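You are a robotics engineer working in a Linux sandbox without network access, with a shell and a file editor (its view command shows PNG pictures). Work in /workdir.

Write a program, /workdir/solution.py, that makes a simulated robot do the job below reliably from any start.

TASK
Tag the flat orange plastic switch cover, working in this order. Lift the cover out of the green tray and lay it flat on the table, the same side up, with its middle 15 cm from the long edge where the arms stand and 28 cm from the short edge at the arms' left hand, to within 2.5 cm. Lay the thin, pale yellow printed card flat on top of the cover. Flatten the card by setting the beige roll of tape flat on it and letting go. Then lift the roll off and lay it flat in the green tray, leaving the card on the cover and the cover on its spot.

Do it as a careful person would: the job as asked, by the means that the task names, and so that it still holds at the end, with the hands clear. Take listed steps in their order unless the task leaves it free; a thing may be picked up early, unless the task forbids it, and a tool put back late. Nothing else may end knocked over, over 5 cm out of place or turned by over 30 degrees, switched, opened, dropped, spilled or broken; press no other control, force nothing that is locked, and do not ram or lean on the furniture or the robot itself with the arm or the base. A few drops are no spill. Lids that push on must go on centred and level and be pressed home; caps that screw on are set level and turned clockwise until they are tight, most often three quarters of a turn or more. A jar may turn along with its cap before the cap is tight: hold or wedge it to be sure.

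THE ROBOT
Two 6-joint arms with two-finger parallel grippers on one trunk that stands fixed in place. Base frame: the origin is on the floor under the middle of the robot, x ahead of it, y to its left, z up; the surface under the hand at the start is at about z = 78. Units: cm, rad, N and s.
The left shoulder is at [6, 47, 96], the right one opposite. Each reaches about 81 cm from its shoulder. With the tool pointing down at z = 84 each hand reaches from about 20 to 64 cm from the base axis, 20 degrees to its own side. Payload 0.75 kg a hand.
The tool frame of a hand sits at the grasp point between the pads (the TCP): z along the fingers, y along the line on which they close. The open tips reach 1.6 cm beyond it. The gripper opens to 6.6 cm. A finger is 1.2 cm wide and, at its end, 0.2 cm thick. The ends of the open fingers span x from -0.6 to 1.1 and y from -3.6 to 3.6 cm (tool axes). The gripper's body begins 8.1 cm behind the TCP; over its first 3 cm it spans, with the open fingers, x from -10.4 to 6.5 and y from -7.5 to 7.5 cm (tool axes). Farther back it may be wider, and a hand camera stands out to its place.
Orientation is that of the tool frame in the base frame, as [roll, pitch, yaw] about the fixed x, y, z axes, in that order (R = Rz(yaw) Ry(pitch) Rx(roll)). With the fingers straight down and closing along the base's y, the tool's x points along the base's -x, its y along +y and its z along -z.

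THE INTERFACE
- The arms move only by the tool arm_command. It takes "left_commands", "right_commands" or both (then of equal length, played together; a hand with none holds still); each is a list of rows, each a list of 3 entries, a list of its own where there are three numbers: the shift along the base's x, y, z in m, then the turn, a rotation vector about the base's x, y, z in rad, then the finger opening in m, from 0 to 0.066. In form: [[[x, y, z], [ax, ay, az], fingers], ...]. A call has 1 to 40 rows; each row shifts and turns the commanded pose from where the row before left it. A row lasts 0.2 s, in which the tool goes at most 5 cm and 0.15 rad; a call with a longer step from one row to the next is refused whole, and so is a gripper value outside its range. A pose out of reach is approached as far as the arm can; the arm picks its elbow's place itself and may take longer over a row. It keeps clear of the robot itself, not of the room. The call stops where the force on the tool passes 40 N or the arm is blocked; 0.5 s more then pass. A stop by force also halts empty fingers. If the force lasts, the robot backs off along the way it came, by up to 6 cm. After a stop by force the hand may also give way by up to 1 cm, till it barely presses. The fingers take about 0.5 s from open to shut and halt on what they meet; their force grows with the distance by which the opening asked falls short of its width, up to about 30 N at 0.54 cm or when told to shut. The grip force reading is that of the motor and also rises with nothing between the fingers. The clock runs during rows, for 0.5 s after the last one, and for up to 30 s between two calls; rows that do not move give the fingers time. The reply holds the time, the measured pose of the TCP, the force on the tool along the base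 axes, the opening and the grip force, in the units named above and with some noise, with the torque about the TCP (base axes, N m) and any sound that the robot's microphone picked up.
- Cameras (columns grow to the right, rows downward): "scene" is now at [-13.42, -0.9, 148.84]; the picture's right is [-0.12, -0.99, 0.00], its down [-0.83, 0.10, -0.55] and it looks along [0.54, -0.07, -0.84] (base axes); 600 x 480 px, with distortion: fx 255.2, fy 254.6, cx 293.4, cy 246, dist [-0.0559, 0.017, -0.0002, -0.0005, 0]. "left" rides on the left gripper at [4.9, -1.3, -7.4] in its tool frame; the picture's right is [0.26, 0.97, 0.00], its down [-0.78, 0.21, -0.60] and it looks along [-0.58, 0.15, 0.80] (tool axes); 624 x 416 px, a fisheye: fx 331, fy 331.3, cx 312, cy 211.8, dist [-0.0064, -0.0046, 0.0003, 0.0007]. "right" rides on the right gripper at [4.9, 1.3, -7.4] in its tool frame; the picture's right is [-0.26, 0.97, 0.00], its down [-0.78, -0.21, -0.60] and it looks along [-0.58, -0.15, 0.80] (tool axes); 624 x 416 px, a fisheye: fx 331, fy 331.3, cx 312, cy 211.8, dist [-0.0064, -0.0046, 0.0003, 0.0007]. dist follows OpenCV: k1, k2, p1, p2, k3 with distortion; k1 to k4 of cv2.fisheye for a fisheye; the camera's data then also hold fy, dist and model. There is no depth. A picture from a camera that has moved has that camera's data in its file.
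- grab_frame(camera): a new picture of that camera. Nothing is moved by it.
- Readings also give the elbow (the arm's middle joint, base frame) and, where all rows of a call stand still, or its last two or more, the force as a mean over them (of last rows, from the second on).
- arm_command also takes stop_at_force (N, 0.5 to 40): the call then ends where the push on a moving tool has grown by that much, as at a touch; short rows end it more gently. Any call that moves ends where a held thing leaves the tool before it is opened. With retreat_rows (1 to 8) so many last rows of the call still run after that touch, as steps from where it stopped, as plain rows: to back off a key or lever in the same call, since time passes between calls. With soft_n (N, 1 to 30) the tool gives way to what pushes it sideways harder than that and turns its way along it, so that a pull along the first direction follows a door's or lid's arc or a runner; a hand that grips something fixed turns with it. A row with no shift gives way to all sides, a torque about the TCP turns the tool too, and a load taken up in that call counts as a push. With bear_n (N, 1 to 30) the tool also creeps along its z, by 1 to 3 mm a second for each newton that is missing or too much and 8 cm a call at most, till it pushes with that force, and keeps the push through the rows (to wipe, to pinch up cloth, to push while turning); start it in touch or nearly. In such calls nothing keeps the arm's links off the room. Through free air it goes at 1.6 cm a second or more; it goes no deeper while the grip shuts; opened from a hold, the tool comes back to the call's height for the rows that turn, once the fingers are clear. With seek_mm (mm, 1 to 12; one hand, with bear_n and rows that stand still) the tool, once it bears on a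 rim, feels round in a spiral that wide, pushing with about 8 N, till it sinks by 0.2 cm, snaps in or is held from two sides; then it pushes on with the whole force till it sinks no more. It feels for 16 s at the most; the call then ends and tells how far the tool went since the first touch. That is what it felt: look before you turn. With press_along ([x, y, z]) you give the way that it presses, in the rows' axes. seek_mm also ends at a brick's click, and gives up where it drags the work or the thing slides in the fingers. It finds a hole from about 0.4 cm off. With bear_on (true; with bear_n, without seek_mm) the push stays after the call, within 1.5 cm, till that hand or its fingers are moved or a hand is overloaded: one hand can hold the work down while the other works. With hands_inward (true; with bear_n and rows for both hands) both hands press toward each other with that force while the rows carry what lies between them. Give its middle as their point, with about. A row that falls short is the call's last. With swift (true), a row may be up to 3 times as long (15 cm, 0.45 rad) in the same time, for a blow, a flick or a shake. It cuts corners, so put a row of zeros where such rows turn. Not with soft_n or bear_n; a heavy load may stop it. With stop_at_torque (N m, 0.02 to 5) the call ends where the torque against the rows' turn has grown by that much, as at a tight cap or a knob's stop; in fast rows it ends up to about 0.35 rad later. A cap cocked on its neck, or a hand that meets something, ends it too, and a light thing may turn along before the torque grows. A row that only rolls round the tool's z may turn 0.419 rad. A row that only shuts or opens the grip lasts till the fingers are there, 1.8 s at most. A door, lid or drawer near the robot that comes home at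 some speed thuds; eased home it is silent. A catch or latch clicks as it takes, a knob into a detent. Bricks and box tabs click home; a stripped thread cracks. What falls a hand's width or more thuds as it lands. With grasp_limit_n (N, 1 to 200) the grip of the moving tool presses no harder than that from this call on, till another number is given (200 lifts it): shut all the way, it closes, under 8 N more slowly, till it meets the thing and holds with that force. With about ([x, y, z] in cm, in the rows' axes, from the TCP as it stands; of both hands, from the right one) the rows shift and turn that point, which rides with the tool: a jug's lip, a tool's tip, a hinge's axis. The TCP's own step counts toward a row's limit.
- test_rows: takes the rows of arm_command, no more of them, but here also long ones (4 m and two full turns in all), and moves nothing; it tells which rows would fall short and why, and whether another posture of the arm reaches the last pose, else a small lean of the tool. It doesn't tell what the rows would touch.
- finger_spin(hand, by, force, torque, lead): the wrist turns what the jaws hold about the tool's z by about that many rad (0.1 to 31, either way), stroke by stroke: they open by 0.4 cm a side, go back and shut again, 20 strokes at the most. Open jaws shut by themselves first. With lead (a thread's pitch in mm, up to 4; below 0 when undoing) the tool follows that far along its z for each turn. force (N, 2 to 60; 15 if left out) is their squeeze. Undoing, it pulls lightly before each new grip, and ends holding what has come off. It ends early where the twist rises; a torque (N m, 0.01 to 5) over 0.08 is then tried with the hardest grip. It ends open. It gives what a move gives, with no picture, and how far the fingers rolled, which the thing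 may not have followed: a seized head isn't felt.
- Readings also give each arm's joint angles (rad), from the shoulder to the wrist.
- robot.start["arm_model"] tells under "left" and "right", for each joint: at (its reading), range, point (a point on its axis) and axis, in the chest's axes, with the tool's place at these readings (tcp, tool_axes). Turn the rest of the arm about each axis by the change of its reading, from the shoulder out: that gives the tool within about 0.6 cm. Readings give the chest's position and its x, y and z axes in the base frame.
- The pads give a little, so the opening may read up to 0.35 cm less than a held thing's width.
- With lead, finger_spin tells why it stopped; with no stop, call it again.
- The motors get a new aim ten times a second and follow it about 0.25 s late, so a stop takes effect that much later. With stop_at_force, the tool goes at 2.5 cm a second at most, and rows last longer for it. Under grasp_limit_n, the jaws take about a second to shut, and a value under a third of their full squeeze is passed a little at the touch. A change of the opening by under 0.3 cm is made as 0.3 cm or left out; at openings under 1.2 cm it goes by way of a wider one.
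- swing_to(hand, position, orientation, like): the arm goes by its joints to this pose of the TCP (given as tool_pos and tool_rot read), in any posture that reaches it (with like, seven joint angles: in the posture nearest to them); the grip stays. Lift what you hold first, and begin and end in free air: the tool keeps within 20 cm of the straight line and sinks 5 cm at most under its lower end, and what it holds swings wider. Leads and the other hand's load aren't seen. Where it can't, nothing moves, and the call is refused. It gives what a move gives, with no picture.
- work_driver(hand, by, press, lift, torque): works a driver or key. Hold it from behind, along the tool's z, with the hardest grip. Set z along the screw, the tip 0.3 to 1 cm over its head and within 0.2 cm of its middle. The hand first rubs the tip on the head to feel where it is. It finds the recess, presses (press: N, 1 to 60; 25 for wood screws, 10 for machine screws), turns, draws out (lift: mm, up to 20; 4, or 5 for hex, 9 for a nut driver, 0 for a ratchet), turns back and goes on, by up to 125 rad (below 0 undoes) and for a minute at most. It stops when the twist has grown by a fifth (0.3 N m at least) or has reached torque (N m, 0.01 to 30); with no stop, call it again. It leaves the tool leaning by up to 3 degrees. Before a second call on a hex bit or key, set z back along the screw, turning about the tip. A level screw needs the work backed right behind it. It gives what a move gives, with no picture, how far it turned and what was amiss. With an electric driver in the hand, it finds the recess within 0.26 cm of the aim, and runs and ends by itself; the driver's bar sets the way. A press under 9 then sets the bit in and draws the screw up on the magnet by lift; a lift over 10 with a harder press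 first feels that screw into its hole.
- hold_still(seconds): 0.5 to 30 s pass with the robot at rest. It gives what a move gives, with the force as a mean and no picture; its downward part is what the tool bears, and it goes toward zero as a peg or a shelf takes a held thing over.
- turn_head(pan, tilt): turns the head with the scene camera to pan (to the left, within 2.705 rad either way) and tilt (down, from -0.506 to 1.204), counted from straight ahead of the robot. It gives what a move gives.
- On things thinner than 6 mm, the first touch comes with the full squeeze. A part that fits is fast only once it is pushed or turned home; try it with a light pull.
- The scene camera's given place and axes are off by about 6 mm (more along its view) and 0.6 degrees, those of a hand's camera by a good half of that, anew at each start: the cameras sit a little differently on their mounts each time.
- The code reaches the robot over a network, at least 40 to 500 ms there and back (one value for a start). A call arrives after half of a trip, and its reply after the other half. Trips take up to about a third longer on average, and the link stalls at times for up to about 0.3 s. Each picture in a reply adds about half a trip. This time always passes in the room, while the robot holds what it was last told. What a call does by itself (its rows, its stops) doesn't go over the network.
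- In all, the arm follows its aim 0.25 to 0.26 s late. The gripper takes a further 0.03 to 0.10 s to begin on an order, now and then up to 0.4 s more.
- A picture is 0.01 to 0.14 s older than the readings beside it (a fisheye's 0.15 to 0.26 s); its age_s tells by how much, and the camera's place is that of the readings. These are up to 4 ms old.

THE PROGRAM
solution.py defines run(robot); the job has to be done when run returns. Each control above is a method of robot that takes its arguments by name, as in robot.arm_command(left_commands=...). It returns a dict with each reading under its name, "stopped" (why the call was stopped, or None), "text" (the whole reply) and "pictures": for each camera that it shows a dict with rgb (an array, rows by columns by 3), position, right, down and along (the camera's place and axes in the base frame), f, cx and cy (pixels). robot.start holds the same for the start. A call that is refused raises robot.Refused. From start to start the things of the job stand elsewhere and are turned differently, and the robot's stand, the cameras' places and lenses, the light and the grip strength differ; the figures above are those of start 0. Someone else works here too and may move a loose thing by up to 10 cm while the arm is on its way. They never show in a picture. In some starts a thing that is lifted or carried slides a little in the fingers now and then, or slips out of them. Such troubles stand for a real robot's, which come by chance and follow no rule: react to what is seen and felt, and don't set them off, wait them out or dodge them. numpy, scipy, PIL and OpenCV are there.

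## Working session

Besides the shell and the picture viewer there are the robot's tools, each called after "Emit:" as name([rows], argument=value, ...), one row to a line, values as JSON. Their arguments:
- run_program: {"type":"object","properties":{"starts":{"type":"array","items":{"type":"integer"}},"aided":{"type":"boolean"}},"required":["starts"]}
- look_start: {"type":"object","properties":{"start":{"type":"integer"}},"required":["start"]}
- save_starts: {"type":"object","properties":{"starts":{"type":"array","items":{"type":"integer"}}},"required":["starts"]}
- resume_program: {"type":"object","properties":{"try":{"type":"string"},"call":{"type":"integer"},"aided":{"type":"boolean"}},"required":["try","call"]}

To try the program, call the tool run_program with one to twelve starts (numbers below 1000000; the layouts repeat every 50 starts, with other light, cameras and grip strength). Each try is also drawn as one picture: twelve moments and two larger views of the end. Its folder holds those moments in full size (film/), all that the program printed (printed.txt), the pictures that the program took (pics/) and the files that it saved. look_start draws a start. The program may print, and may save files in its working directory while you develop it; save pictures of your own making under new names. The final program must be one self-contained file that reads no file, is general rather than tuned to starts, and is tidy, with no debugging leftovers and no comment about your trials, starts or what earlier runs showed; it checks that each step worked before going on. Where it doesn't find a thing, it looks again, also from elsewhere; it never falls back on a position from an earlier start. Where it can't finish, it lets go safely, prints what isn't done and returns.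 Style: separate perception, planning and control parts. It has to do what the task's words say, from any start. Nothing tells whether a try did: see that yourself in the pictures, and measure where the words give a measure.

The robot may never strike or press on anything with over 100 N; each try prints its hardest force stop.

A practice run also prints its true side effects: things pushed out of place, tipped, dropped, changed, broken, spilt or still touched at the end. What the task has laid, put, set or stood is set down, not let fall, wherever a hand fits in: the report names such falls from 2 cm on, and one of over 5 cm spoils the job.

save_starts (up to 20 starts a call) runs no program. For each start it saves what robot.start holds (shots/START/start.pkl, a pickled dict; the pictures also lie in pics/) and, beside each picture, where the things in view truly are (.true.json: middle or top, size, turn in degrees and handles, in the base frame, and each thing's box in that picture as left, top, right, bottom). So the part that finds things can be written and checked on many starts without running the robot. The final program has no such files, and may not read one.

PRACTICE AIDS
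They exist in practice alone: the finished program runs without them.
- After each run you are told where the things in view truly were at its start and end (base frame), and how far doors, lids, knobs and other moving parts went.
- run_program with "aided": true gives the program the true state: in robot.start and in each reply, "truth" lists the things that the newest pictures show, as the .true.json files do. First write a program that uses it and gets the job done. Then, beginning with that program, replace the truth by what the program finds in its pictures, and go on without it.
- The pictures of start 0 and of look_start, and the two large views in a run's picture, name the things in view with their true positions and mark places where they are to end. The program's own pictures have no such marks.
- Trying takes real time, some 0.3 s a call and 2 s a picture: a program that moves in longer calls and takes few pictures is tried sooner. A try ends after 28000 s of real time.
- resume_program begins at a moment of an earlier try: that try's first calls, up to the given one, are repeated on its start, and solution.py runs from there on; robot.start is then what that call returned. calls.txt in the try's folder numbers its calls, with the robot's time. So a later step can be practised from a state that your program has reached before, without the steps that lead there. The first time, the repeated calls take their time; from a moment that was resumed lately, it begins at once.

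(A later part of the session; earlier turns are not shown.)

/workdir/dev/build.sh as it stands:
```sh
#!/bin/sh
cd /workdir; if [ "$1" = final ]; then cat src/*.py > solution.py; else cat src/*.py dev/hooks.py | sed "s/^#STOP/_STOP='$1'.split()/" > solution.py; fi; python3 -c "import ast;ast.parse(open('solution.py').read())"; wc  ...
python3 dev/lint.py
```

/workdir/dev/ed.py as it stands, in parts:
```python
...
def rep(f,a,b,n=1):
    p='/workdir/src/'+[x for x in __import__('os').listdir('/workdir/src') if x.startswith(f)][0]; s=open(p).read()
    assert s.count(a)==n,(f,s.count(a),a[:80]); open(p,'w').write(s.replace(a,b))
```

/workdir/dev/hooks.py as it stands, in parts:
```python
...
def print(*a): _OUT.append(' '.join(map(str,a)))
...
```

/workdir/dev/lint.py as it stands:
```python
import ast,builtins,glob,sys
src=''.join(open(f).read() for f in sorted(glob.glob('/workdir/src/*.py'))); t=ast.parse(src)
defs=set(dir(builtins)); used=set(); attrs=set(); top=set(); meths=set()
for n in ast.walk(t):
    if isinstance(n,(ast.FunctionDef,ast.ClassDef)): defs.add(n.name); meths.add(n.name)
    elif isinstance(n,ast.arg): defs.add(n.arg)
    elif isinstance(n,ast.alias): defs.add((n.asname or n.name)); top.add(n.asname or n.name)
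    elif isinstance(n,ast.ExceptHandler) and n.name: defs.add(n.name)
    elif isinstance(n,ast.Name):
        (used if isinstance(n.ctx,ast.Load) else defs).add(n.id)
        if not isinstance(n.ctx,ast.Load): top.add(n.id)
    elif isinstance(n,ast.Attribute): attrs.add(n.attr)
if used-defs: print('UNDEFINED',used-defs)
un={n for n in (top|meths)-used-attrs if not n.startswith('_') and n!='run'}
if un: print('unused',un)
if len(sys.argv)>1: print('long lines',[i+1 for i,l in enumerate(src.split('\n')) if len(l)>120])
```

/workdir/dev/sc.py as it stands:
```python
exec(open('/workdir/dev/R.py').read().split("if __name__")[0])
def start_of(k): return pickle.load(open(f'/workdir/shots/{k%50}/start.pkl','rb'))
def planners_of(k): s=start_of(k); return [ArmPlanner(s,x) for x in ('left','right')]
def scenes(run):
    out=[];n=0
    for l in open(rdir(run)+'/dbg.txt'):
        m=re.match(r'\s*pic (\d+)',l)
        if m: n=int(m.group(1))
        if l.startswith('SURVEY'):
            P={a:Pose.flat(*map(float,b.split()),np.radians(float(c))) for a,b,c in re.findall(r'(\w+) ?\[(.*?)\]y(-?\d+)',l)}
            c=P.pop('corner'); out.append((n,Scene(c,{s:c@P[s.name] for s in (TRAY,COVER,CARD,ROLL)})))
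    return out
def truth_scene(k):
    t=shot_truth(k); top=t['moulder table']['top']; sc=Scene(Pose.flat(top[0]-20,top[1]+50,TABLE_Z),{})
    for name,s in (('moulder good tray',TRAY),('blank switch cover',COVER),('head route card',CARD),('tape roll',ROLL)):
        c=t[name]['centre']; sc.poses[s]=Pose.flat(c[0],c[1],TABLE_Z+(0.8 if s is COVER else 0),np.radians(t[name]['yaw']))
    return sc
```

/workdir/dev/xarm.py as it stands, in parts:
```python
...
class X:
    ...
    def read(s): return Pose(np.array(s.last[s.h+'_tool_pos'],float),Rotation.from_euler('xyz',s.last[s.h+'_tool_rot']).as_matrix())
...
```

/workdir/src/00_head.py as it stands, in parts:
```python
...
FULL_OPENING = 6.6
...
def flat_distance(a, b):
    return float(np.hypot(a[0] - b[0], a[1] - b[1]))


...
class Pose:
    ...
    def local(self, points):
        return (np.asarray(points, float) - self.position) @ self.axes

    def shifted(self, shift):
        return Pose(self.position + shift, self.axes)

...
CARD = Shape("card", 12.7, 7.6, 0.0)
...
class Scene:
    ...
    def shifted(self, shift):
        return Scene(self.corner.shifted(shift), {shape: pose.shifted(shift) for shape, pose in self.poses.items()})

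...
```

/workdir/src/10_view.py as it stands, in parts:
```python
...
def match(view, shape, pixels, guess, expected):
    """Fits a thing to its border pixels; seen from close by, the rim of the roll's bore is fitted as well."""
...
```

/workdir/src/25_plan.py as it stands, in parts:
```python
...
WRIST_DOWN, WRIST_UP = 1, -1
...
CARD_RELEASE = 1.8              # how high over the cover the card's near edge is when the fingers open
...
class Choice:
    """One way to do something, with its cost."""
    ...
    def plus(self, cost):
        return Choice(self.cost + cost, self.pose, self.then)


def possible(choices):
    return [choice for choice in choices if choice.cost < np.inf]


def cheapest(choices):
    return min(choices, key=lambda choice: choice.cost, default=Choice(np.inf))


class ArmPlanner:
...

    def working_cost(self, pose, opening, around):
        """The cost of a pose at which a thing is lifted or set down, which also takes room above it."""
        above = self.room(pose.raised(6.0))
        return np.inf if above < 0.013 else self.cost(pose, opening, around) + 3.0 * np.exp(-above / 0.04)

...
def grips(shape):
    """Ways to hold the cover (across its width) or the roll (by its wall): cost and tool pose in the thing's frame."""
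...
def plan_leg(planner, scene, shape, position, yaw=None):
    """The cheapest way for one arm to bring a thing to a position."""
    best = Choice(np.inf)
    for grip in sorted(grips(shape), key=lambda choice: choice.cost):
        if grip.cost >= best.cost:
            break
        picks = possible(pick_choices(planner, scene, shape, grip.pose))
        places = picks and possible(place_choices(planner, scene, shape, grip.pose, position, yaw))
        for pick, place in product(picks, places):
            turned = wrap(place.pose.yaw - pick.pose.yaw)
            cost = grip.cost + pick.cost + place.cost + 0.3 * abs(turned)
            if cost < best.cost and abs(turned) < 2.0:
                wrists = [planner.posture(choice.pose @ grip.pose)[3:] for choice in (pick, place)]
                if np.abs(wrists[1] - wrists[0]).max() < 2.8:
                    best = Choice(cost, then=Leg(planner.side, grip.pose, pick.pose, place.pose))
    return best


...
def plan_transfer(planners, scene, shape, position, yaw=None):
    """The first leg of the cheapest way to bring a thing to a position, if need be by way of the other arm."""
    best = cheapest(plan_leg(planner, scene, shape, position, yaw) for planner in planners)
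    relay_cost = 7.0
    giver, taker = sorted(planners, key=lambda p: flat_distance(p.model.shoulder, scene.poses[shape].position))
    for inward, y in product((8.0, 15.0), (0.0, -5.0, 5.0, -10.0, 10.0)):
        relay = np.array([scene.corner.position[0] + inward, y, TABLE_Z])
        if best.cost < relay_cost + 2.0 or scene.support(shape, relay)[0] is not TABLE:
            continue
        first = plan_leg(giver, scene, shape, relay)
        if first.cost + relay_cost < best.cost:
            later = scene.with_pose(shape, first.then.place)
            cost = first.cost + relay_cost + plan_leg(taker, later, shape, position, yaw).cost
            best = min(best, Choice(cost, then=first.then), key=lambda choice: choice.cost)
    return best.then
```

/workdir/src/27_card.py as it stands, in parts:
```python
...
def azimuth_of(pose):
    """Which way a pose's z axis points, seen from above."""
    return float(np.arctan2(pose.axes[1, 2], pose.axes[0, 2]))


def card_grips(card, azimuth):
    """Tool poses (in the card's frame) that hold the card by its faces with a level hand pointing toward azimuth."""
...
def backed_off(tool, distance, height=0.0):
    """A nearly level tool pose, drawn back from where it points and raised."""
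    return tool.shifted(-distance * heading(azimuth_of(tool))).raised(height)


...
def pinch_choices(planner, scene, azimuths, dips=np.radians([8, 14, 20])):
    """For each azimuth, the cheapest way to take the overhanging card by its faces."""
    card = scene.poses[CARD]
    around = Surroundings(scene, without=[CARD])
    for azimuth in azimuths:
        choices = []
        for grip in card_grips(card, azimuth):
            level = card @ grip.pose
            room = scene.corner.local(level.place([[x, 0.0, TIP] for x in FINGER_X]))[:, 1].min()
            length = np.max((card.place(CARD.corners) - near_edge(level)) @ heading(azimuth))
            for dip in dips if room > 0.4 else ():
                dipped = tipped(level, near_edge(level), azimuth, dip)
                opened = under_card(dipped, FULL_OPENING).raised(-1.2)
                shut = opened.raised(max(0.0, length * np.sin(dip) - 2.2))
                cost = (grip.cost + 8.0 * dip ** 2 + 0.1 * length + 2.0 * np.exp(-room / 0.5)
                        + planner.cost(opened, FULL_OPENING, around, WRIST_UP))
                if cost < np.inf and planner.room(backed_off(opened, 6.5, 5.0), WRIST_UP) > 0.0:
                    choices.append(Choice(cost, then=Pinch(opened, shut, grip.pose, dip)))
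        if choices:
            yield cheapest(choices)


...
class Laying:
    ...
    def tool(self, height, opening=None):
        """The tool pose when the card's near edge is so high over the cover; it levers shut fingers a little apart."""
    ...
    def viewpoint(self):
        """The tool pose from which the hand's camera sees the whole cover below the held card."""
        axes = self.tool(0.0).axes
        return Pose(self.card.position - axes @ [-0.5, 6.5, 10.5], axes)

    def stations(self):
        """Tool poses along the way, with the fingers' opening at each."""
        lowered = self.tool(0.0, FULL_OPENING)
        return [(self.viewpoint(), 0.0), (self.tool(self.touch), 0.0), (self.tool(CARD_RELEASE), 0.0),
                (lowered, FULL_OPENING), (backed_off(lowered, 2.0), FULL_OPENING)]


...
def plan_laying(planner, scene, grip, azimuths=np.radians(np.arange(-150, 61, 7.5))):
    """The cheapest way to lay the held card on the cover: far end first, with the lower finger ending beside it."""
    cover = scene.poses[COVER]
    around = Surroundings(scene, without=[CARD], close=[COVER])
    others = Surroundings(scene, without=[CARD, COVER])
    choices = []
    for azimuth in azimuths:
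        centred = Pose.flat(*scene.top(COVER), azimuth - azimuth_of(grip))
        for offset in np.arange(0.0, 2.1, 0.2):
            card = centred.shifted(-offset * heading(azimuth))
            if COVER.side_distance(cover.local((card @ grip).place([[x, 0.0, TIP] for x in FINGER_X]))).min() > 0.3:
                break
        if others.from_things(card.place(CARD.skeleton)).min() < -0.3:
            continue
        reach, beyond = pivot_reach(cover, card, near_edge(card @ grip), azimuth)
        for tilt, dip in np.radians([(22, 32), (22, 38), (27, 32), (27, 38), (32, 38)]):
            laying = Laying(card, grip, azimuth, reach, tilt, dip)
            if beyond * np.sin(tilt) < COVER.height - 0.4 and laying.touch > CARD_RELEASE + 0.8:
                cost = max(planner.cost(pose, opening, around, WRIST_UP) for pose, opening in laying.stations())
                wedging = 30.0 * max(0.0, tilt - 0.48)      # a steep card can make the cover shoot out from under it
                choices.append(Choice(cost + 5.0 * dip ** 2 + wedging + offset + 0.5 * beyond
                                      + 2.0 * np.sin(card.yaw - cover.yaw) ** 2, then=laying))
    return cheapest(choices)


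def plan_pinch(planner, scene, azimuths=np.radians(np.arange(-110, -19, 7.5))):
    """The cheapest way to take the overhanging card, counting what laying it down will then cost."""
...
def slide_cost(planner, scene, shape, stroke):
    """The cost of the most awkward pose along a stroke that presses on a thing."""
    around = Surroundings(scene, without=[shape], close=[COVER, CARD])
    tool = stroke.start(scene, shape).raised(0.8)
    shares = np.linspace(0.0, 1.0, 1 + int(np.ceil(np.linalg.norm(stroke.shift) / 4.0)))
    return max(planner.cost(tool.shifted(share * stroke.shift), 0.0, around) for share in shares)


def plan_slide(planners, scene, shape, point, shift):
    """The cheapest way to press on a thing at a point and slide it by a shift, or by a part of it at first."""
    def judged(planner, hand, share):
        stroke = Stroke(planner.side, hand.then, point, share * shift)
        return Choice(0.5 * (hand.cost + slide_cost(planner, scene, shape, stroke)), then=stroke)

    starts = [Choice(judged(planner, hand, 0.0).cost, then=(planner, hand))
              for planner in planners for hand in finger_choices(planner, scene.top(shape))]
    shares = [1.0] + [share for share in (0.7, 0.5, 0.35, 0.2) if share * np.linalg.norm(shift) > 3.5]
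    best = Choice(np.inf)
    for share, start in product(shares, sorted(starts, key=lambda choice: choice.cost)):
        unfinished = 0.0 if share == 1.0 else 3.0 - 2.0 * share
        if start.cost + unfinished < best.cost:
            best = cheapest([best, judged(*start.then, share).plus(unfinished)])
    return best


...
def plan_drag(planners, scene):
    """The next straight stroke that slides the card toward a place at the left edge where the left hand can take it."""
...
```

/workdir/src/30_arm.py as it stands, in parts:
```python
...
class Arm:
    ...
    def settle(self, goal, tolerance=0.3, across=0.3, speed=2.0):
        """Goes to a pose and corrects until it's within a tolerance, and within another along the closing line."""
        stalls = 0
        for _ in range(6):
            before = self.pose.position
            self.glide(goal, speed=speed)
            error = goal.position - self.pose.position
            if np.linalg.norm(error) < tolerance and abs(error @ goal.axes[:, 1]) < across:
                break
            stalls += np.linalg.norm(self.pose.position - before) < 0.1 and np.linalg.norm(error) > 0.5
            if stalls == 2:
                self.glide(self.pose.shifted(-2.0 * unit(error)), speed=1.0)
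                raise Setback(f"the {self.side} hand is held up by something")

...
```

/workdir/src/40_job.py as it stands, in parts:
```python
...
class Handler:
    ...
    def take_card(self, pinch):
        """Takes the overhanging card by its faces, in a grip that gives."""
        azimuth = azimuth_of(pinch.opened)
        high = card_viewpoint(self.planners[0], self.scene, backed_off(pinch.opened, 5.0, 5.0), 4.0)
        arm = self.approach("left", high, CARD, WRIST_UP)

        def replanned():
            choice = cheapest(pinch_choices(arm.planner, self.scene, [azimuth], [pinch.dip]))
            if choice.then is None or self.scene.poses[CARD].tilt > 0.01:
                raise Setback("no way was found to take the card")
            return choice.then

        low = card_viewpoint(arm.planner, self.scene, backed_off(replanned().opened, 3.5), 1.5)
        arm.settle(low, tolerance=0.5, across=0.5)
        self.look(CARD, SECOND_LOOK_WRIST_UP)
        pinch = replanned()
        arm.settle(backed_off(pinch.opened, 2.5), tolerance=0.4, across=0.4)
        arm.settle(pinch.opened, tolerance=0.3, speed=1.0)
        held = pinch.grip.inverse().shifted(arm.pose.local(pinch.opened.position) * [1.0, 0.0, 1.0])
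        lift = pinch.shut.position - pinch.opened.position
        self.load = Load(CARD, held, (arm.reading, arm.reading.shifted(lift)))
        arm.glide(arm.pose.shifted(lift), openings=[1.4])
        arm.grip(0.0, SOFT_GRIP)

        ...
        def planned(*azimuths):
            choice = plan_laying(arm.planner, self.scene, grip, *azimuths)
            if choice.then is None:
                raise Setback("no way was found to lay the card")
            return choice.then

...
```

```bash
cd /workdir && cat dev/ed.py && python3 - <<'E'
exec(open('dev/ed.py').read())
rep('25','''    return min(choices, key=lambda choice: choice.cost, default=Choice(np.inf))
''','''    """The best of the possible choices; one of infinite cost and no content if there is none."""
    return min(possible(choices), key=lambda choice: choice.cost, default=Choice(np.inf))


def by_cost(choices):
    return sorted(possible(choices), key=lambda choice: choice.cost)
''')
rep('25','''    def working_cost(self''','''    def worst_cost(self, stations, around, wrist=WRIST_DOWN):
        """The cost of the most awkward of some tool poses, each with its opening."""
        worst = 0.0
        for pose, opening in stations:
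            worst = max(worst, self.cost(pose, opening, around, wrist))
            if worst == np.inf:
                break
        return worst

    def working_cost(self''')
rep('25','for grip in sorted(grips(shape), key=lambda choice: choice.cost):','for grip in by_cost(grips(shape)):')
rep('25','best = min(best, Choice(cost, then=first.then), key=lambda choice: choice.cost)','best = cheapest([best, Choice(cost, then=first.then)])')
rep('27','''    """For each azimuth, the cheapest way to take the overhanging card by its faces."""''','''    """For each grip from each azimuth, the cheapest way to take the overhanging card by its faces."""''')
rep('27','''        choices = []
        for grip in card_grips(card, azimuth):
            level = card @ grip.pose
''','''        for grip in card_grips(card, azimuth):
            level, choices = card @ grip.pose, []
''')
rep('27','''        if choices:
            yield cheapest(choices)
''','''            if choices:
                yield cheapest(choices)
''')
rep('27','''        """Tool poses along the way, with the fingers' opening at each."""
        lowered = self.tool(0.0, FULL_OPENING)
        return [(self.viewpoint(), 0.0), (self.tool(self.touch), 0.0), (self.tool(CARD_RELEASE), 0.0),
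                (lowered, FULL_OPENING), (backed_off(lowered, 2.0), FULL_OPENING)]
''','''        """Tool poses along the way, last to first, with the fingers' opening at each."""
        lowered = self.tool(0.0, FULL_OPENING)
        yield backed_off(lowered, 2.0), FULL_OPENING
        yield lowered, FULL_OPENING
        yield self.tool(CARD_RELEASE), 0.0
        yield self.tool(self.touch), 0.0
        yield self.viewpoint(), 0.0
''')
rep('27','''                cost = max(planner.cost(pose, opening, around, WRIST_UP) for pose, opening in laying.stations())
''','''                cost = planner.worst_cost(laying.stations(), around, WRIST_UP)
''')
rep('27','''    best = Choice(np.inf)
    for pinch in sorted(pinch_choices(planner, scene, azimuths), key=lambda choice: choice.cost):
        cost = pinch.cost + plan_laying(planner, scene, pinch.then.grip).cost
        best = min(best, Choice(cost, then=pinch.then), key=lambda choice: choice.cost)
    return best
''','''    best, easy_laying = Choice(np.inf), 5.0
    for pinch in by_cost(pinch_choices(planner, scene, azimuths)):
        if pinch.cost + easy_laying < best.cost:
            best = cheapest([best, pinch.plus(plan_laying(planner, scene, pinch.then.grip).cost)])
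    return best
''')
rep('27','''    return max(planner.cost(tool.shifted(share * stroke.shift), 0.0, around) for share in shares)''','''    return planner.worst_cost(((tool.shifted(share * stroke.shift), 0.0) for share in shares), around)''')
rep('27','product(shares, sorted(starts, key=lambda choice: choice.cost))','product(shares, by_cost(starts))')
rep('40','''            choice = cheapest(pinch_choices(arm.planner, self.scene, [azimuth], [pinch.dip]))
''','''            choice = cheapest(choice.plus(2.0 * flat_distance(choice.then.grip.position, planned.position))
                              for choice in pinch_choices(arm.planner, self.scene, [azimuth], [pinch.dip]))
''')
rep('40','''        azimuth = azimuth_of(pinch.opened)
        high''','''        azimuth, planned = azimuth_of(pinch.opened), pinch.grip
        high''')
E
cat > dev/t25.py <<'E'
exec(open('/workdir/dev/sc.py').read())
import time
S=dict(scenes('039_start113')); PL=planners_of(13)
for n in sorted(S)[1:7]:
    sc=S[n]; t=time.time(); c=plan_pinch(PL[0],sc); p=c.then; t1=time.time()
    d=plan_drag(PL,sc)
    print(n,sc.corner.local(sc.poses[CARD].position),p and f"az{np.degrees(azimuth_of(p.opened)):.0f} dip{np.degrees(p.dip):.0f} grip{p.grip.position}",round(c.cost,1),f"{t1-t:.1f}s", 'drag',round(d.cost,1),d.then and d.then.shift,f"{time.time()-t1:.1f}s")
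E
python3 dev/t25.py
```

```text
import sys
def rep(f,a,b,n=1):
    p='/workdir/src/'+[x for x in __import__('os').listdir('/workdir/src') if x.startswith(f)][0]; s=open(p).read()
    assert s.count(a)==n,(f,s.count(a),a[:80]); open(p,'w').write(s.replace(a,b))
31 [ 26.52 -10.34   0.  ] None inf 0.0s drag 12.4 [3.64 8.98 0.  ] 5.3s
49 [33.65 -1.74  0.  ] az-35 dip20 grip[-0.74  4.04  0.  ] 13.5 0.5s drag 11.3 [0.01 0.44 0.  ] 5.1s
68 [33.7  -1.46  0.  ] az-50 dip8 grip[-0.76  3.95  0.  ] 10.4 0.5s drag 11.4 [-3.7   0.16  0.  ] 4.6s
94 [33.73 -1.63  0.  ] az-35 dip20 grip[-0.57  4.03  0.  ] 13.3 0.4s drag 14.1 [0.28 0.33 0.  ] 3.2s
114 [34.15 -1.56  0.  ] az-35 dip20 grip[-0.64  4.02  0.  ] 13.2 0.4s drag 14.3 [-4.14  0.33  0.  ] 2.9s
133 [30.06 -0.88  0.  ] az-50 dip8 grip[-2.78  3.89 -0.  ] 9.0 0.6s drag 13.3 [-0.06 -0.42  0.  ] 3.3s
```

```bash
cd /workdir && dev/build.sh && (time python3 dev/sim.py '[0]' 0 '[k for k in range(30) if k!=19]' 2>&1 | tail -40 | cut -c1-200) 2>&1
```

```text
2193 solution.py
0/0 [50. -8.] c:r10 dl4 lay(az-15 dip27-38 off0.4 r8 b0.1 y29 c5) r:l42 r:r10 3s
1/0 [44. -8.] c:r0 dl3 lay(az-7 dip22-38 off0.0 r13 b0.7 y31 c5) r:r10 r:r10 5s
2/0 [45. -3.] c:r10 dl4 lay(az-22 dip22-38 off0.0 r12 b0.2 y-40 c5) r:l20 r:r10 2s
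3/0 [45. -4.] c:r10 dl3 lay(az-22 dip22-38 off0.0 r13 b0.8 y-25 c5) r:l20 r:r10 3s
4/0 [ 44. -10.] c:r0 dl4 lay(az-22 dip22-38 off0.2 r13 b1.3 y-12 c5) r:r20 r:r10 9s
5/0 [46. -4.] c:r20 dl5 lay(az-15 dip22-32 off0.8 r12 b0.8 y-8 c5) r:l20 r:r10 4s
6/0 [45. -3.] c:r10 dl6 lay(az0 dip22-32 off1.4 r13 b0.0 y-13 c5) r:l20 r:r10 4s
7/0 [45. -3.] c:r10 dl4 lay(az-15 dip27-38 off0.0 r11 b2.1 y15 c5) r:l20 r:r10 2s
8/0 [51.  2.] c:r28 dl15 lay(az7 dip22-32 off0.0 r13 b0.8 y-23 c4) r:l20 r:r28 3s
9/0 [45. -4.] c:r10 dl8 lay(az7 dip27-38 off0.0 r8 b0.0 y36 c5) r:l20 r:r10 3s
10/0 [50.  2.] c:r28 dl5 lay(az-7 dip27-38 off0.0 r8 b1.3 y34 c5) r:l20 r:r28 3s
11/0 [45. -2.] c:r20 dl7 lay(az0 dip22-38 off0.0 r12 b0.4 y-43 c5) r:l20 r:r10 3s
12/0 [46. -4.] c:r10 dl4 lay(az0 dip27-38 off0.0 r8 b0.4 y51 c5) r:l20 r:r10 3s
13/0 [50. -9.] c:r20 dl9 lay(az-22 dip27-38 off1.4 r11 b0.1 y-2 c6) r:r20 r:r10 16s
14/0 [45. -6.] c:r10 dl4 lay(az-7 dip22-32 off1.0 r14 b0.2 y6 c5) r:l28 r:r10 2s
15/0 [45. -6.] c:r10 dl6 lay(az-7 dip22-38 off1.2 r13 b0.1 y5 c5) r:r20 r:r10 3s
16/0 [49. -3.] c:r20 dl4 lay(az0 dip27-38 off0.4 r8 b0.3 y22 c5) r:l28 r:r10 3s
17/0 [51.  1.] c:r28 dl7 lay(az0 dip22-32 off0.0 r12 b0.5 y-46 c5) r:l20 r:r28 3s
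18/0 [50. -4.] c:r20 dl3 lay(az0 dip27-38 off0.4 r8 b0.3 y21 c5) r:l35 r:r10 2s
20/0 [46. -2.] c:r20 dl5 lay(az7 dip27-38 off0.0 r9 b2.2 y26 c5) r:l20 r:r10 11s
21/0 [46. -4.] c:r10 dl3 lay(az0 dip22-32 off1.4 r13 b0.0 y-9 c5) r:l28 r:r10 4s
22/0 [49.  3.] c:r28 dl8 lay(az7 dip22-32 off0.2 r13 b0.1 y-39 c5) r:l10 r:r28 5s
23/0 [50.  2.] c:r28 dl9 lay(az7 dip22-32 off0.0 r13 b0.4 y-36 c5) r:l20 r:r20 2s
24/0 [44. -3.] c:r10 dl15 lay(az7 dip27-38 off1.4 r8 b0.1 y15 c6) r:r20 r:r10 15s
25/0 [50. 11.] c:r28 c:l10 dl10 lay(az7 dip27-38 off0.0 r9 b2.3 y15 c5) r:l10 r:l10 r:r10 8s
26/0 [44. -3.] c:r10 dl5 lay(az-15 dip22-38 off0.0 r13 b1.9 y21 c5) r:l20 r:r10 4s
27/0 [51. -3.] c:r20 dl9 lay(az0 dip22-32 off0.4 r13 b0.6 y-20 c5) r:r28 r:r10 3s
28/0 [44. -3.] c:r10 dl8 lay(az7 dip27-38 off0.0 r8 b0.1 y39 c5) r:l20 r:r10 3s
29/0 [45. -1.] c:r20 dl4 lay(az-22 dip27-38 off1.2 r11 b0.1 y-3 c5) r:l10 r:r10 20s

real	1m25.681s
user	2m18.689s
sys	0m0.256s
```

```bash
cd /workdir && python3 - <<'E'
import glob,re,numpy as np
R=[]
for f in sorted(glob.glob('runs/0[23]*/dbg.txt')):
    for l in open(f):
        m=re.match(r'\s*\[(\d+) t\d+\] . at.* w[\d.]+ (\w+) err\[(.*?)\]',l)
        if m: R.append((np.linalg.norm([float(x) for x in m[3].split()]),m[2],f[5:-8],m[1],m[3]))
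import collections
for k in sorted({r[1] for r in R}):
    x=sorted([r for r in R if r[1]==k],reverse=True); print(k,len(x),[(round(r[0],1),r[2][1:3]+'_'+r[2][9:],r[3]) for r in x[:6]])
E
```

```text
carry 939 [(np.float64(1.8), '26_28', '225'), (np.float64(1.5), '33_102', '149'), (np.float64(1.5), '21_8', '145'), (np.float64(1.4), '27_54', '85'), (np.float64(1.4), '29_68', '53'), (np.float64(1.4), '29_67', '113')]
carry_card 51 [(np.float64(1.3), '39_113', '87'), (np.float64(1.1), '28_55', '64'), (np.float64(0.9), '39_115', '66'), (np.float64(0.9), '29_72', '63'), (np.float64(0.9), '33_101', '63'), (np.float64(0.9), '39_112', '63')]
lay_card 396 [(np.float64(1.9), '33_101', '66'), (np.float64(1.9), '39_116', '103'), (np.float64(1.8), '29_70', '69'), (np.float64(1.8), '21_8', '67'), (np.float64(1.8), '27_57', '96'), (np.float64(1.7), '29_64', '66')]
let_go 6 [(np.float64(1.2), '24_13', '378'), (np.float64(0.4), '28_61', '89'), (np.float64(0.2), '28_51', '106'), (np.float64(0.2), '28_55', '85'), (np.float64(0.1), '27_55', '90'), (np.float64(0.0), '27_51', '63')]
nudge_card 48 [(np.float64(1.1), '29_69', '146'), (np.float64(0.9), '33_103', '85'), (np.float64(0.8), '21_13', '258'), (np.float64(0.8), '21_13', '121'), (np.float64(0.8), '21_13', '215'), (np.float64(0.8), '21_13', '233')]
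pick 580 [(np.float64(1.0), '39_113', '9'), (np.float64(0.9), '26_28', '9'), (np.float64(0.8), '26_23', '9'), (np.float64(0.8), '39_110', '88'), (np.float64(0.8), '39_107', '83'), (np.float64(0.8), '28_51', '160')]
put 243 [(np.float64(1.2), '26_25', '56'), (np.float64(1.2), '27_50', '100'), (np.float64(1.1), '23_16', '27'), (np.float64(1.1), '33_103', '28'), (np.float64(1.1), '39_106', '42'), (np.float64(1.1), '39_109', '58')]
return_card 4 [(np.float64(0.4), '28_61', '69'), (np.float64(0.4), '28_55', '67'), (np.float64(0.2), '28_51', '87'), (np.float64(0.2), '39_113', '89')]
rise 256 [(np.float64(3.1), '30_63', '20'), (np.float64(2.6), '29_66', '127'), (np.float64(2.3), '23_19', '41'), (np.float64(2.3), '39_113', '169'), (np.float64(2.3), '30_63', '39'), (np.float64(2.3), '39_113', '184')]
settle 1437 [(np.float64(7.2), '29_63', '72'), (np.float64(7.1), '29_63', '73'), (np.float64(7.0), '29_63', '74'), (np.float64(7.0), '29_63', '75'), (np.float64(4.0), '27_55', '135'), (np.float64(4.0), '27_55', '134')]
slide 384 [(np.float64(1.1), '29_68', '375'), (np.float64(1.1), '29_68', '204'), (np.float64(0.9), '34_102', '171'), (np.float64(0.9), '29_68', '280'), (np.float64(0.9), '29_68', '90'), (np.float64(0.9), '29_68', '337')]
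swing_to 597 [(np.float64(3.2), '27_54', '206'), (np.float64(3.2), '29_63', '69'), (np.float64(3.1), '27_55', '132'), (np.float64(3.0), '26_29', '74'), (np.float64(3.0), '27_55', '80'), (np.float64(2.9), '33_79', '52')]
take_card 82 [(np.float64(0.8), '39_112', '61'), (np.float64(0.5), '33_75', '89'), (np.float64(0.5), '39_113', '144'), (np.float64(0.4), '26_25', '95'), (np.float64(0.4), '32_63', '36'), (np.float64(0.4), '27_58', '86')]
```

```bash
cd /workdir && python3 - <<'E'
import glob,re,numpy as np
R=[]
for f in sorted(glob.glob('runs/0[23]*/dbg.txt')):
    for l in open(f):
        m=re.match(r'\s*\[(\d+) t\d+\] . at.* w[\d.]+ (settle) err\[(.*?)\]',l)
        if m: R.append((round(float(np.linalg.norm([float(x) for x in m[3].split()])),1),f[5:-8],m[1],m[3]))
for r in sorted(R,reverse=True)[:24]: print(r)
E
```

```text
(7.2, '029_start63', '72', '-4.57 -1.04  5.43')
(7.1, '029_start63', '73', '-4.49 -1.04  5.36')
(7.0, '029_start63', '75', '-4.44 -1.07  5.35')
(7.0, '029_start63', '74', '-4.45 -1.06  5.35')
(4.0, '029_start63', '77', ' 3.36 -2.06 -0.48')
(4.0, '027_start55', '136', ' 2.6  -2.94 -0.88')
(4.0, '027_start55', '135', ' 2.61 -2.93 -0.89')
(4.0, '027_start55', '134', ' 2.62 -2.92 -0.89')
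(3.9, '029_start63', '78', ' 3.34 -2.04 -0.49')
(3.7, '039_start113', '85', ' 0.41 -0.73  3.6 ')
(3.6, '029_start63', '93', ' 2.9  -2.02 -0.35')
(3.6, '029_start63', '92', ' 2.91 -2.03 -0.35')
(3.6, '029_start63', '91', ' 2.92 -2.04 -0.34')
(3.6, '029_start63', '148', '-2.07 -0.48  2.87')
(3.6, '029_start63', '147', '-2.08 -0.47  2.87')
(3.6, '029_start63', '146', '-2.09 -0.46  2.87')
(3.6, '029_start63', '104', '-1.67 -0.76  3.06')
(3.6, '029_start63', '103', '-1.68 -0.79  3.08')
(3.6, '029_start63', '102', '-1.73 -0.79  3.1 ')
(3.4, '029_start63', '87', '-1.71 -0.63  2.83')
(3.4, '029_start63', '159', '-1.85 -0.47  2.82')
(3.4, '029_start63', '158', '-1.86 -0.46  2.82')
(3.4, '029_start63', '157', '-1.87 -0.45  2.83')
(3.4, '029_start63', '137', '-1.65 -0.51  2.93')
```

```bash
cd /workdir && python3 - <<'E'
import glob,re,numpy as np
R=[]
for f in sorted(glob.glob('runs/0[23]*/dbg.txt')):
    if f[5:-8] in ('029_start63','027_start55','030_start63'): continue
    for l in open(f):
        m=re.match(r'\s*\[(\d+) t\d+\] . at.* w[\d.]+ (settle) err\[(.*?)\]',l)
        if m: R.append((round(float(np.linalg.norm([float(x) for x in m[3].split()])),1),f[5:-8],m[1],m[3]))
for r in sorted(R,reverse=True)[:6]: print(r)
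exec(open('dev/ed.py').read())
rep('30','''            if stalls == 2:
''','''            if stalls == 2 or np.linalg.norm(error) > 3.0:
''')
E
dev/build.sh
```

```text
(3.7, '039_start113', '85', ' 0.41 -0.73  3.6 ')
(1.7, '033_start101', '68', '-0.11  0.14 -1.67')
(1.5, '033_start101', '67', '-0.07  0.07 -1.45')
(1.4, '032_start63', '42', ' 0.2  -0.32  1.37')
(1.2, '021_start12', '58', '-0.51 -0.22 -1.06')
(1.0, '033_start104', '144', '0.15 0.14 0.95')
2193 solution.py
```

Emit:
run_program(starts=[163,118,119,120,121,122,123,124,125,126,127,128], aided=true)

```text
start 163: the program ran to its end; ended at 292 s after 137 calls; force stops 0; side effects: none; picture: runs/040_start163/film.png
truly, at the start (base frame, cm): blank switch cover middle [54.3, -35.0, 79.7], turned 0.0 degrees; moulder table top [55.0, -30.0, 78.0], turned 0.0 degrees; head route card middle [61.9, 9.6, 78.0], turned -171.0 degrees; tape roll middle [44.6, 3.4, 80.4], turned -179.0 degrees; moulder good tray top [54.3, -35.0, 78.8], turned 0.0 degrees; moulder good tray middle [54.3, -35.0, 81.0], turned 0.0 degrees; measuring jug middle [57.3, -60.0, 85.2], turned 90.0 degrees
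truly, at the end (base frame, cm): blank switch cover middle [50.4, -7.0, 78.9], turned 62.0 degrees; moulder table top [55.0, -30.0, 78.0], turned 0.0 degrees; head route card middle [50.1, -7.6, 79.8], turned -131.0 degrees; tape roll middle [54.4, -35.1, 81.2], turned -153.0 degrees; moulder good tray top [54.3, -35.0, 78.8], turned 0.0 degrees; measuring jug middle [57.3, -60.0, 85.2], turned 90.0 degrees; moulder good tray middle [54.3, -35.0, 81.0], turned 0.0 degrees
Setback: the roll has been moved | Done.

start 118: the program ran to its end; ended at 227 s after 130 calls; force stops 0; side effects: none; picture: runs/040_start118/film.png
truly, at the start (base frame, cm): blank switch cover middle [55.5, -30.0, 79.7], turned 0.0 degrees; moulder table top [55.0, -25.0, 78.0], turned 0.0 degrees; head route card middle [70.1, 19.7, 78.0], turned 30.0 degrees; tape roll middle [54.4, 18.2, 80.4], turned 53.0 degrees; moulder good tray top [55.5, -30.0, 78.8], turned 0.0 degrees; measuring jug middle [58.5, -55.0, 85.2], turned 90.0 degrees
truly, at the end (base frame, cm): blank switch cover middle [50.7, -3.0, 78.9], turned 60.0 degrees; moulder table top [55.0, -25.0, 78.0], turned 0.0 degrees; head route card middle [50.4, -3.9, 79.8], turned 68.0 degrees; tape roll middle [55.4, -29.7, 81.2], turned 77.0 degrees; moulder good tray top [55.5, -30.0, 78.8], turned 0.0 degrees; measuring jug middle [58.5, -55.0, 85.2], turned 90.0 degrees; moulder good tray middle [55.5, -30.0, 81.0], turned 0.0 degrees
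Done.

start 119: the program ran to its end; ended at 287 s after 135 calls; force stops 0; side effects: none; picture: runs/040_start119/film.png
truly, at the start (base frame, cm): blank switch cover middle [45.0, -33.1, 79.7], turned 0.0 degrees; head route card middle [63.8, 15.3, 78.0], turned 119.0 degrees; tape roll middle [39.0, 11.2, 80.4], turned 115.0 degrees; moulder good tray top [45.0, -33.1, 78.8], turned 0.0 degrees; moulder good tray middle [45.0, -33.1, 81.0], turned 0.0 degrees
truly, at the end (base frame, cm): blank switch cover middle [45.1, -3.2, 78.9], turned 15.0 degrees; moulder table top [50.0, -25.0, 78.0], turned 0.0 degrees; head route card middle [45.0, -2.7, 79.8], turned 170.0 degrees; tape roll middle [45.5, -33.2, 81.2], turned 92.0 degrees; moulder good tray top [45.0, -33.1, 78.8], turned 0.0 degrees; measuring jug middle [48.0, -58.0, 85.2], turned 90.0 degrees; moulder good tray middle [45.0, -33.1, 81.0], turned 0.0 degrees
Done.

start 120: the program ran to its end; ended at 278 s after 133 calls; force stops 0; side effects: none; picture: runs/040_start120/film.png
truly, at the start (base frame, cm): blank switch cover middle [45.0, -35.3, 79.7], turned 0.0 degrees; moulder table top [50.0, -25.0, 78.0], turned 0.0 degrees; head route card middle [60.6, 16.1, 78.0], turned 66.0 degrees; tape roll middle [37.8, 9.7, 80.4], turned -31.0 degrees; moulder good tray top [45.0, -35.3, 78.8], turned 0.0 degrees; moulder good tray middle [45.0, -35.3, 81.0], turned 0.0 degrees
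truly, at the end (base frame, cm): blank switch cover middle [44.8, -2.7, 78.9], turned -90.0 degrees; moulder table top [50.0, -25.0, 78.0], turned 0.0 degrees; head route card middle [45.3, -2.8, 79.8], turned 114.0 degrees; tape roll middle [44.7, -35.3, 81.2], turned -25.0 degrees; moulder good tray top [45.0, -35.3, 78.8], turned 0.0 degrees; measuring jug middle [48.0, -60.3, 85.2], turned 90.0 degrees; moulder good tray middle [45.0, -35.3, 81.0], turned 0.0 degrees
Done.

start 121: the program ran to its end; ended at 258 s after 136 calls; force stops 0; side effects: none; picture: runs/040_start121/film.png
truly, at the start (base frame, cm): blank switch cover middle [49.4, -30.0, 79.7], turned 0.0 degrees; moulder table top [50.0, -25.0, 78.0], turned 0.0 degrees; head route card middle [64.0, 18.6, 78.0], turned -73.0 degrees; tape roll middle [43.3, 15.1, 80.4], turned -157.0 degrees; moulder good tray top [49.4, -30.0, 78.8], turned 0.0 degrees; moulder good tray middle [49.4, -30.0, 81.0], turned 0.0 degrees; measuring jug middle [52.4, -55.0, 85.2], turned 90.0 degrees
truly, at the end (base frame, cm): blank switch cover middle [44.5, -3.0, 78.9], turned 4.0 degrees; moulder table top [50.0, -25.0, 78.0], turned 0.0 degrees; head route card middle [44.3, -2.4, 79.8], turned 8.0 degrees; tape roll middle [49.4, -29.9, 81.2], turned -148.0 degrees; moulder good tray top [49.4, -30.0, 78.8], turned 0.0 degrees; measuring jug middle [52.4, -55.0, 85.2], turned 90.0 degrees; moulder good tray middle [49.4, -30.0, 81.0], turned 0.0 degrees
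Done.

start 122: the program ran to its end; ended at 296 s after 162 calls; force stops 0; side effects: none; picture: runs/040_start122/film.png
truly, at the start (base frame, cm): blank switch cover middle [53.7, -25.0, 79.7], turned 0.0 degrees; moulder table top [55.0, -20.0, 78.0], turned 0.0 degrees; head route card middle [68.1, 24.3, 78.0], turned -76.0 degrees; tape roll middle [42.6, 16.1, 80.4], turned -44.0 degrees; moulder good tray top [53.7, -25.0, 78.8], turned 0.0 degrees; measuring jug middle [56.7, -50.0, 85.2], turned 90.0 degrees
truly, at the end (base frame, cm): blank switch cover middle [49.4, 2.1, 78.9], turned 46.0 degrees; moulder table top [55.0, -20.0, 78.0], turned 0.0 degrees; head route card middle [50.5, 2.9, 79.8], turned 8.0 degrees; tape roll middle [54.1, -24.7, 81.2], turned -42.0 degrees; moulder good tray top [53.7, -25.0, 78.8], turned 0.0 degrees; measuring jug middle [56.7, -50.0, 85.2], turned 90.0 degrees; moulder good tray middle [53.7, -25.0, 81.0], turned 0.0 degrees
Setback: the right hand doesn't see the cover where it was | Done.

start 123: the program ran to its end; ended at 239 s after 129 calls; force stops 0; side effects: none; picture: runs/040_start123/film.png
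truly, at the start (base frame, cm): blank switch cover middle [58.3, -25.0, 79.7], turned 0.0 degrees; moulder table top [55.0, -20.0, 78.0], turned 0.0 degrees; head route card middle [65.3, 19.0, 78.0], turned 118.0 degrees; tape roll middle [40.5, 17.2, 80.4], turned 96.0 degrees; moulder good tray top [58.3, -25.0, 78.8], turned 0.0 degrees; moulder good tray middle [58.3, -25.0, 81.0], turned 0.0 degrees
truly, at the end (base frame, cm): blank switch cover middle [49.3, 2.4, 78.9], turned 46.0 degrees; moulder table top [55.0, -20.0, 78.0], turned 0.0 degrees; head route card middle [50.4, 2.1, 79.8], turned -172.0 degrees; tape roll middle [58.8, -24.8, 81.2], turned 96.0 degrees; moulder good tray top [58.3, -25.0, 78.8], turned 0.0 degrees; measuring jug middle [61.3, -50.0, 85.2], turned 90.0 degrees
Done.

start 124: the program ran to its end; ended at 314 s after 178 calls; force stops 0; side effects: none; picture: runs/040_start124/film.png
truly, at the start (base frame, cm): blank switch cover middle [52.2, -30.0, 79.7], turned 0.0 degrees; moulder table top [50.0, -25.0, 78.0], turned 0.0 degrees; head route card middle [52.2, 9.2, 78.0], turned 5.0 degrees; tape roll middle [35.9, 7.3, 80.4], turned -87.0 degrees; moulder good tray top [52.2, -30.0, 78.8], turned 0.0 degrees; moulder good tray middle [52.2, -30.0, 81.0], turned 0.0 degrees; measuring jug middle [55.2, -55.0, 85.2], turned 90.0 degrees
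truly, at the end (base frame, cm): blank switch cover middle [44.8, -3.1, 78.9], turned 75.0 degrees; moulder table top [50.0, -25.0, 78.0], turned 0.0 degrees; head route card middle [44.3, -3.3, 79.8], turned 66.0 degrees; tape roll middle [52.4, -29.9, 81.2], turned -79.0 degrees; moulder good tray top [52.2, -30.0, 78.8], turned 0.0 degrees; measuring jug middle [55.2, -55.0, 85.2], turned 90.0 degrees; moulder good tray middle [52.2, -30.0, 81.0], turned 0.0 degrees
Setback: the right hand doesn't see the cover where it was | Setback: no way was found to lay the card | Done.

start 125: the program ran to its end; ended at 172 s after 106 calls; force stops 0; side effects: none; picture: runs/040_start125/film.png
truly, at the start (base frame, cm): blank switch cover middle [50.0, -19.7, 79.7], turned 0.0 degrees; moulder table top [55.0, -10.0, 78.0], turned 0.0 degrees; head route card middle [70.9, 26.8, 78.0], turned 70.0 degrees; tape roll middle [43.8, 25.1, 80.4], turned -81.0 degrees; moulder good tray top [50.0, -19.7, 78.8], turned 0.0 degrees; moulder good tray middle [50.0, -19.7, 81.0], turned 0.0 degrees; measuring jug middle [53.0, -44.6, 85.2], turned 90.0 degrees
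truly, at the end (base frame, cm): blank switch cover middle [50.3, 4.4, 78.9], turned 42.0 degrees; moulder table top [55.0, -10.0, 78.0], turned 0.0 degrees; head route card middle [70.9, 26.8, 78.0], turned 70.0 degrees; tape roll middle [69.2, 11.9, 80.4], turned -111.0 degrees; moulder good tray top [50.0, -19.7, 78.8], turned 0.0 degrees; measuring jug middle [53.0, -44.6, 85.2], turned 90.0 degrees
Setback: the left hand doesn't see the cover where it was | Setback: no free place was found for the roll | Setback: no free place was found for the roll | Setback: no free place was found for the roll | Setback: no free place was found for the roll | Setback: no free place was found for the roll

start 126: the program ran to its end; ended at 237 s after 136 calls; force stops 0; side effects: none; picture: runs/040_start126/film.png
truly, at the start (base frame, cm): blank switch cover middle [50.5, -30.0, 79.7], turned 0.0 degrees; moulder table top [50.0, -25.0, 78.0], turned 0.0 degrees; head route card middle [65.0, 17.2, 78.0], turned -95.0 degrees; tape roll middle [52.4, 8.6, 80.4], turned 77.0 degrees; moulder good tray top [50.5, -30.0, 78.8], turned 0.0 degrees; moulder good tray middle [50.5, -30.0, 81.0], turned 0.0 degrees; measuring jug middle [53.5, -55.0, 85.2], turned 90.0 degrees
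truly, at the end (base frame, cm): blank switch cover middle [44.5, -3.6, 78.9], turned 0.0 degrees; moulder table top [50.0, -25.0, 78.0], turned 0.0 degrees; head route card middle [44.6, -3.0, 79.8], turned -10.0 degrees; tape roll middle [50.9, -30.5, 81.2], turned 83.0 degrees; moulder good tray top [50.5, -30.0, 78.8], turned 0.0 degrees; measuring jug middle [53.5, -55.0, 85.2], turned 90.0 degrees; moulder good tray middle [50.5, -30.0, 81.0], turned 0.0 degrees
Done.

start 127: the program ran to its end; ended at 289 s after 130 calls; force stops 0; side effects: none; picture: runs/040_start127/film.png
truly, at the start (base frame, cm): blank switch cover middle [50.0, -35.0, 79.7], turned 0.0 degrees; moulder table top [55.0, -25.0, 78.0], turned 0.0 degrees; head route card middle [60.2, 12.6, 78.0], turned 135.0 degrees; tape roll middle [41.0, 8.4, 80.4], turned -11.0 degrees; moulder good tray top [50.0, -35.0, 78.8], turned 0.0 degrees; moulder good tray middle [50.0, -35.0, 81.0], turned 0.0 degrees
truly, at the end (base frame, cm): blank switch cover middle [48.6, -2.7, 78.9], turned 43.0 degrees; moulder table top [55.0, -25.0, 78.0], turned 0.0 degrees; head route card middle [49.7, -2.0, 79.8], turned -161.0 degrees; tape roll middle [49.8, -35.0, 81.2], turned 18.0 degrees; moulder good tray top [50.0, -35.0, 78.8], turned 0.0 degrees; measuring jug middle [53.0, -59.9, 85.2], turned 90.0 degrees; moulder good tray middle [50.0, -35.0, 81.0], turned 0.0 degrees
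Done.

start 128: the program ran to its end; ended at 266 s after 136 calls; force stops 0; side effects: none; picture: runs/040_start128/film.png
truly, at the start (base frame, cm): blank switch cover middle [50.6, -30.0, 79.7], turned 0.0 degrees; moulder table top [50.0, -25.0, 78.0], turned 0.0 degrees; head route card middle [64.7, 16.7, 78.0], turned -152.0 degrees; tape roll middle [39.4, 10.1, 80.4], turned -153.0 degrees; moulder good tray top [50.6, -30.0, 78.8], turned 0.0 degrees; moulder good tray middle [50.6, -30.0, 81.0], turned 0.0 degrees; measuring jug middle [53.6, -55.0, 85.2], turned 90.0 degrees
truly, at the end (base frame, cm): blank switch cover middle [46.4, -2.3, 78.9], turned 47.0 degrees; moulder table top [50.0, -25.0, 78.0], turned 0.0 degrees; head route card middle [46.5, -1.8, 79.8], turned -88.0 degrees; tape roll middle [51.0, -30.1, 81.2], turned -161.0 degrees; moulder good tray top [50.6, -30.0, 78.8], turned 0.0 degrees; measuring jug middle [53.6, -55.0, 85.2], turned 90.0 degrees; moulder good tray middle [50.6, -30.0, 81.0], turned 0.0 degrees
Done.
```

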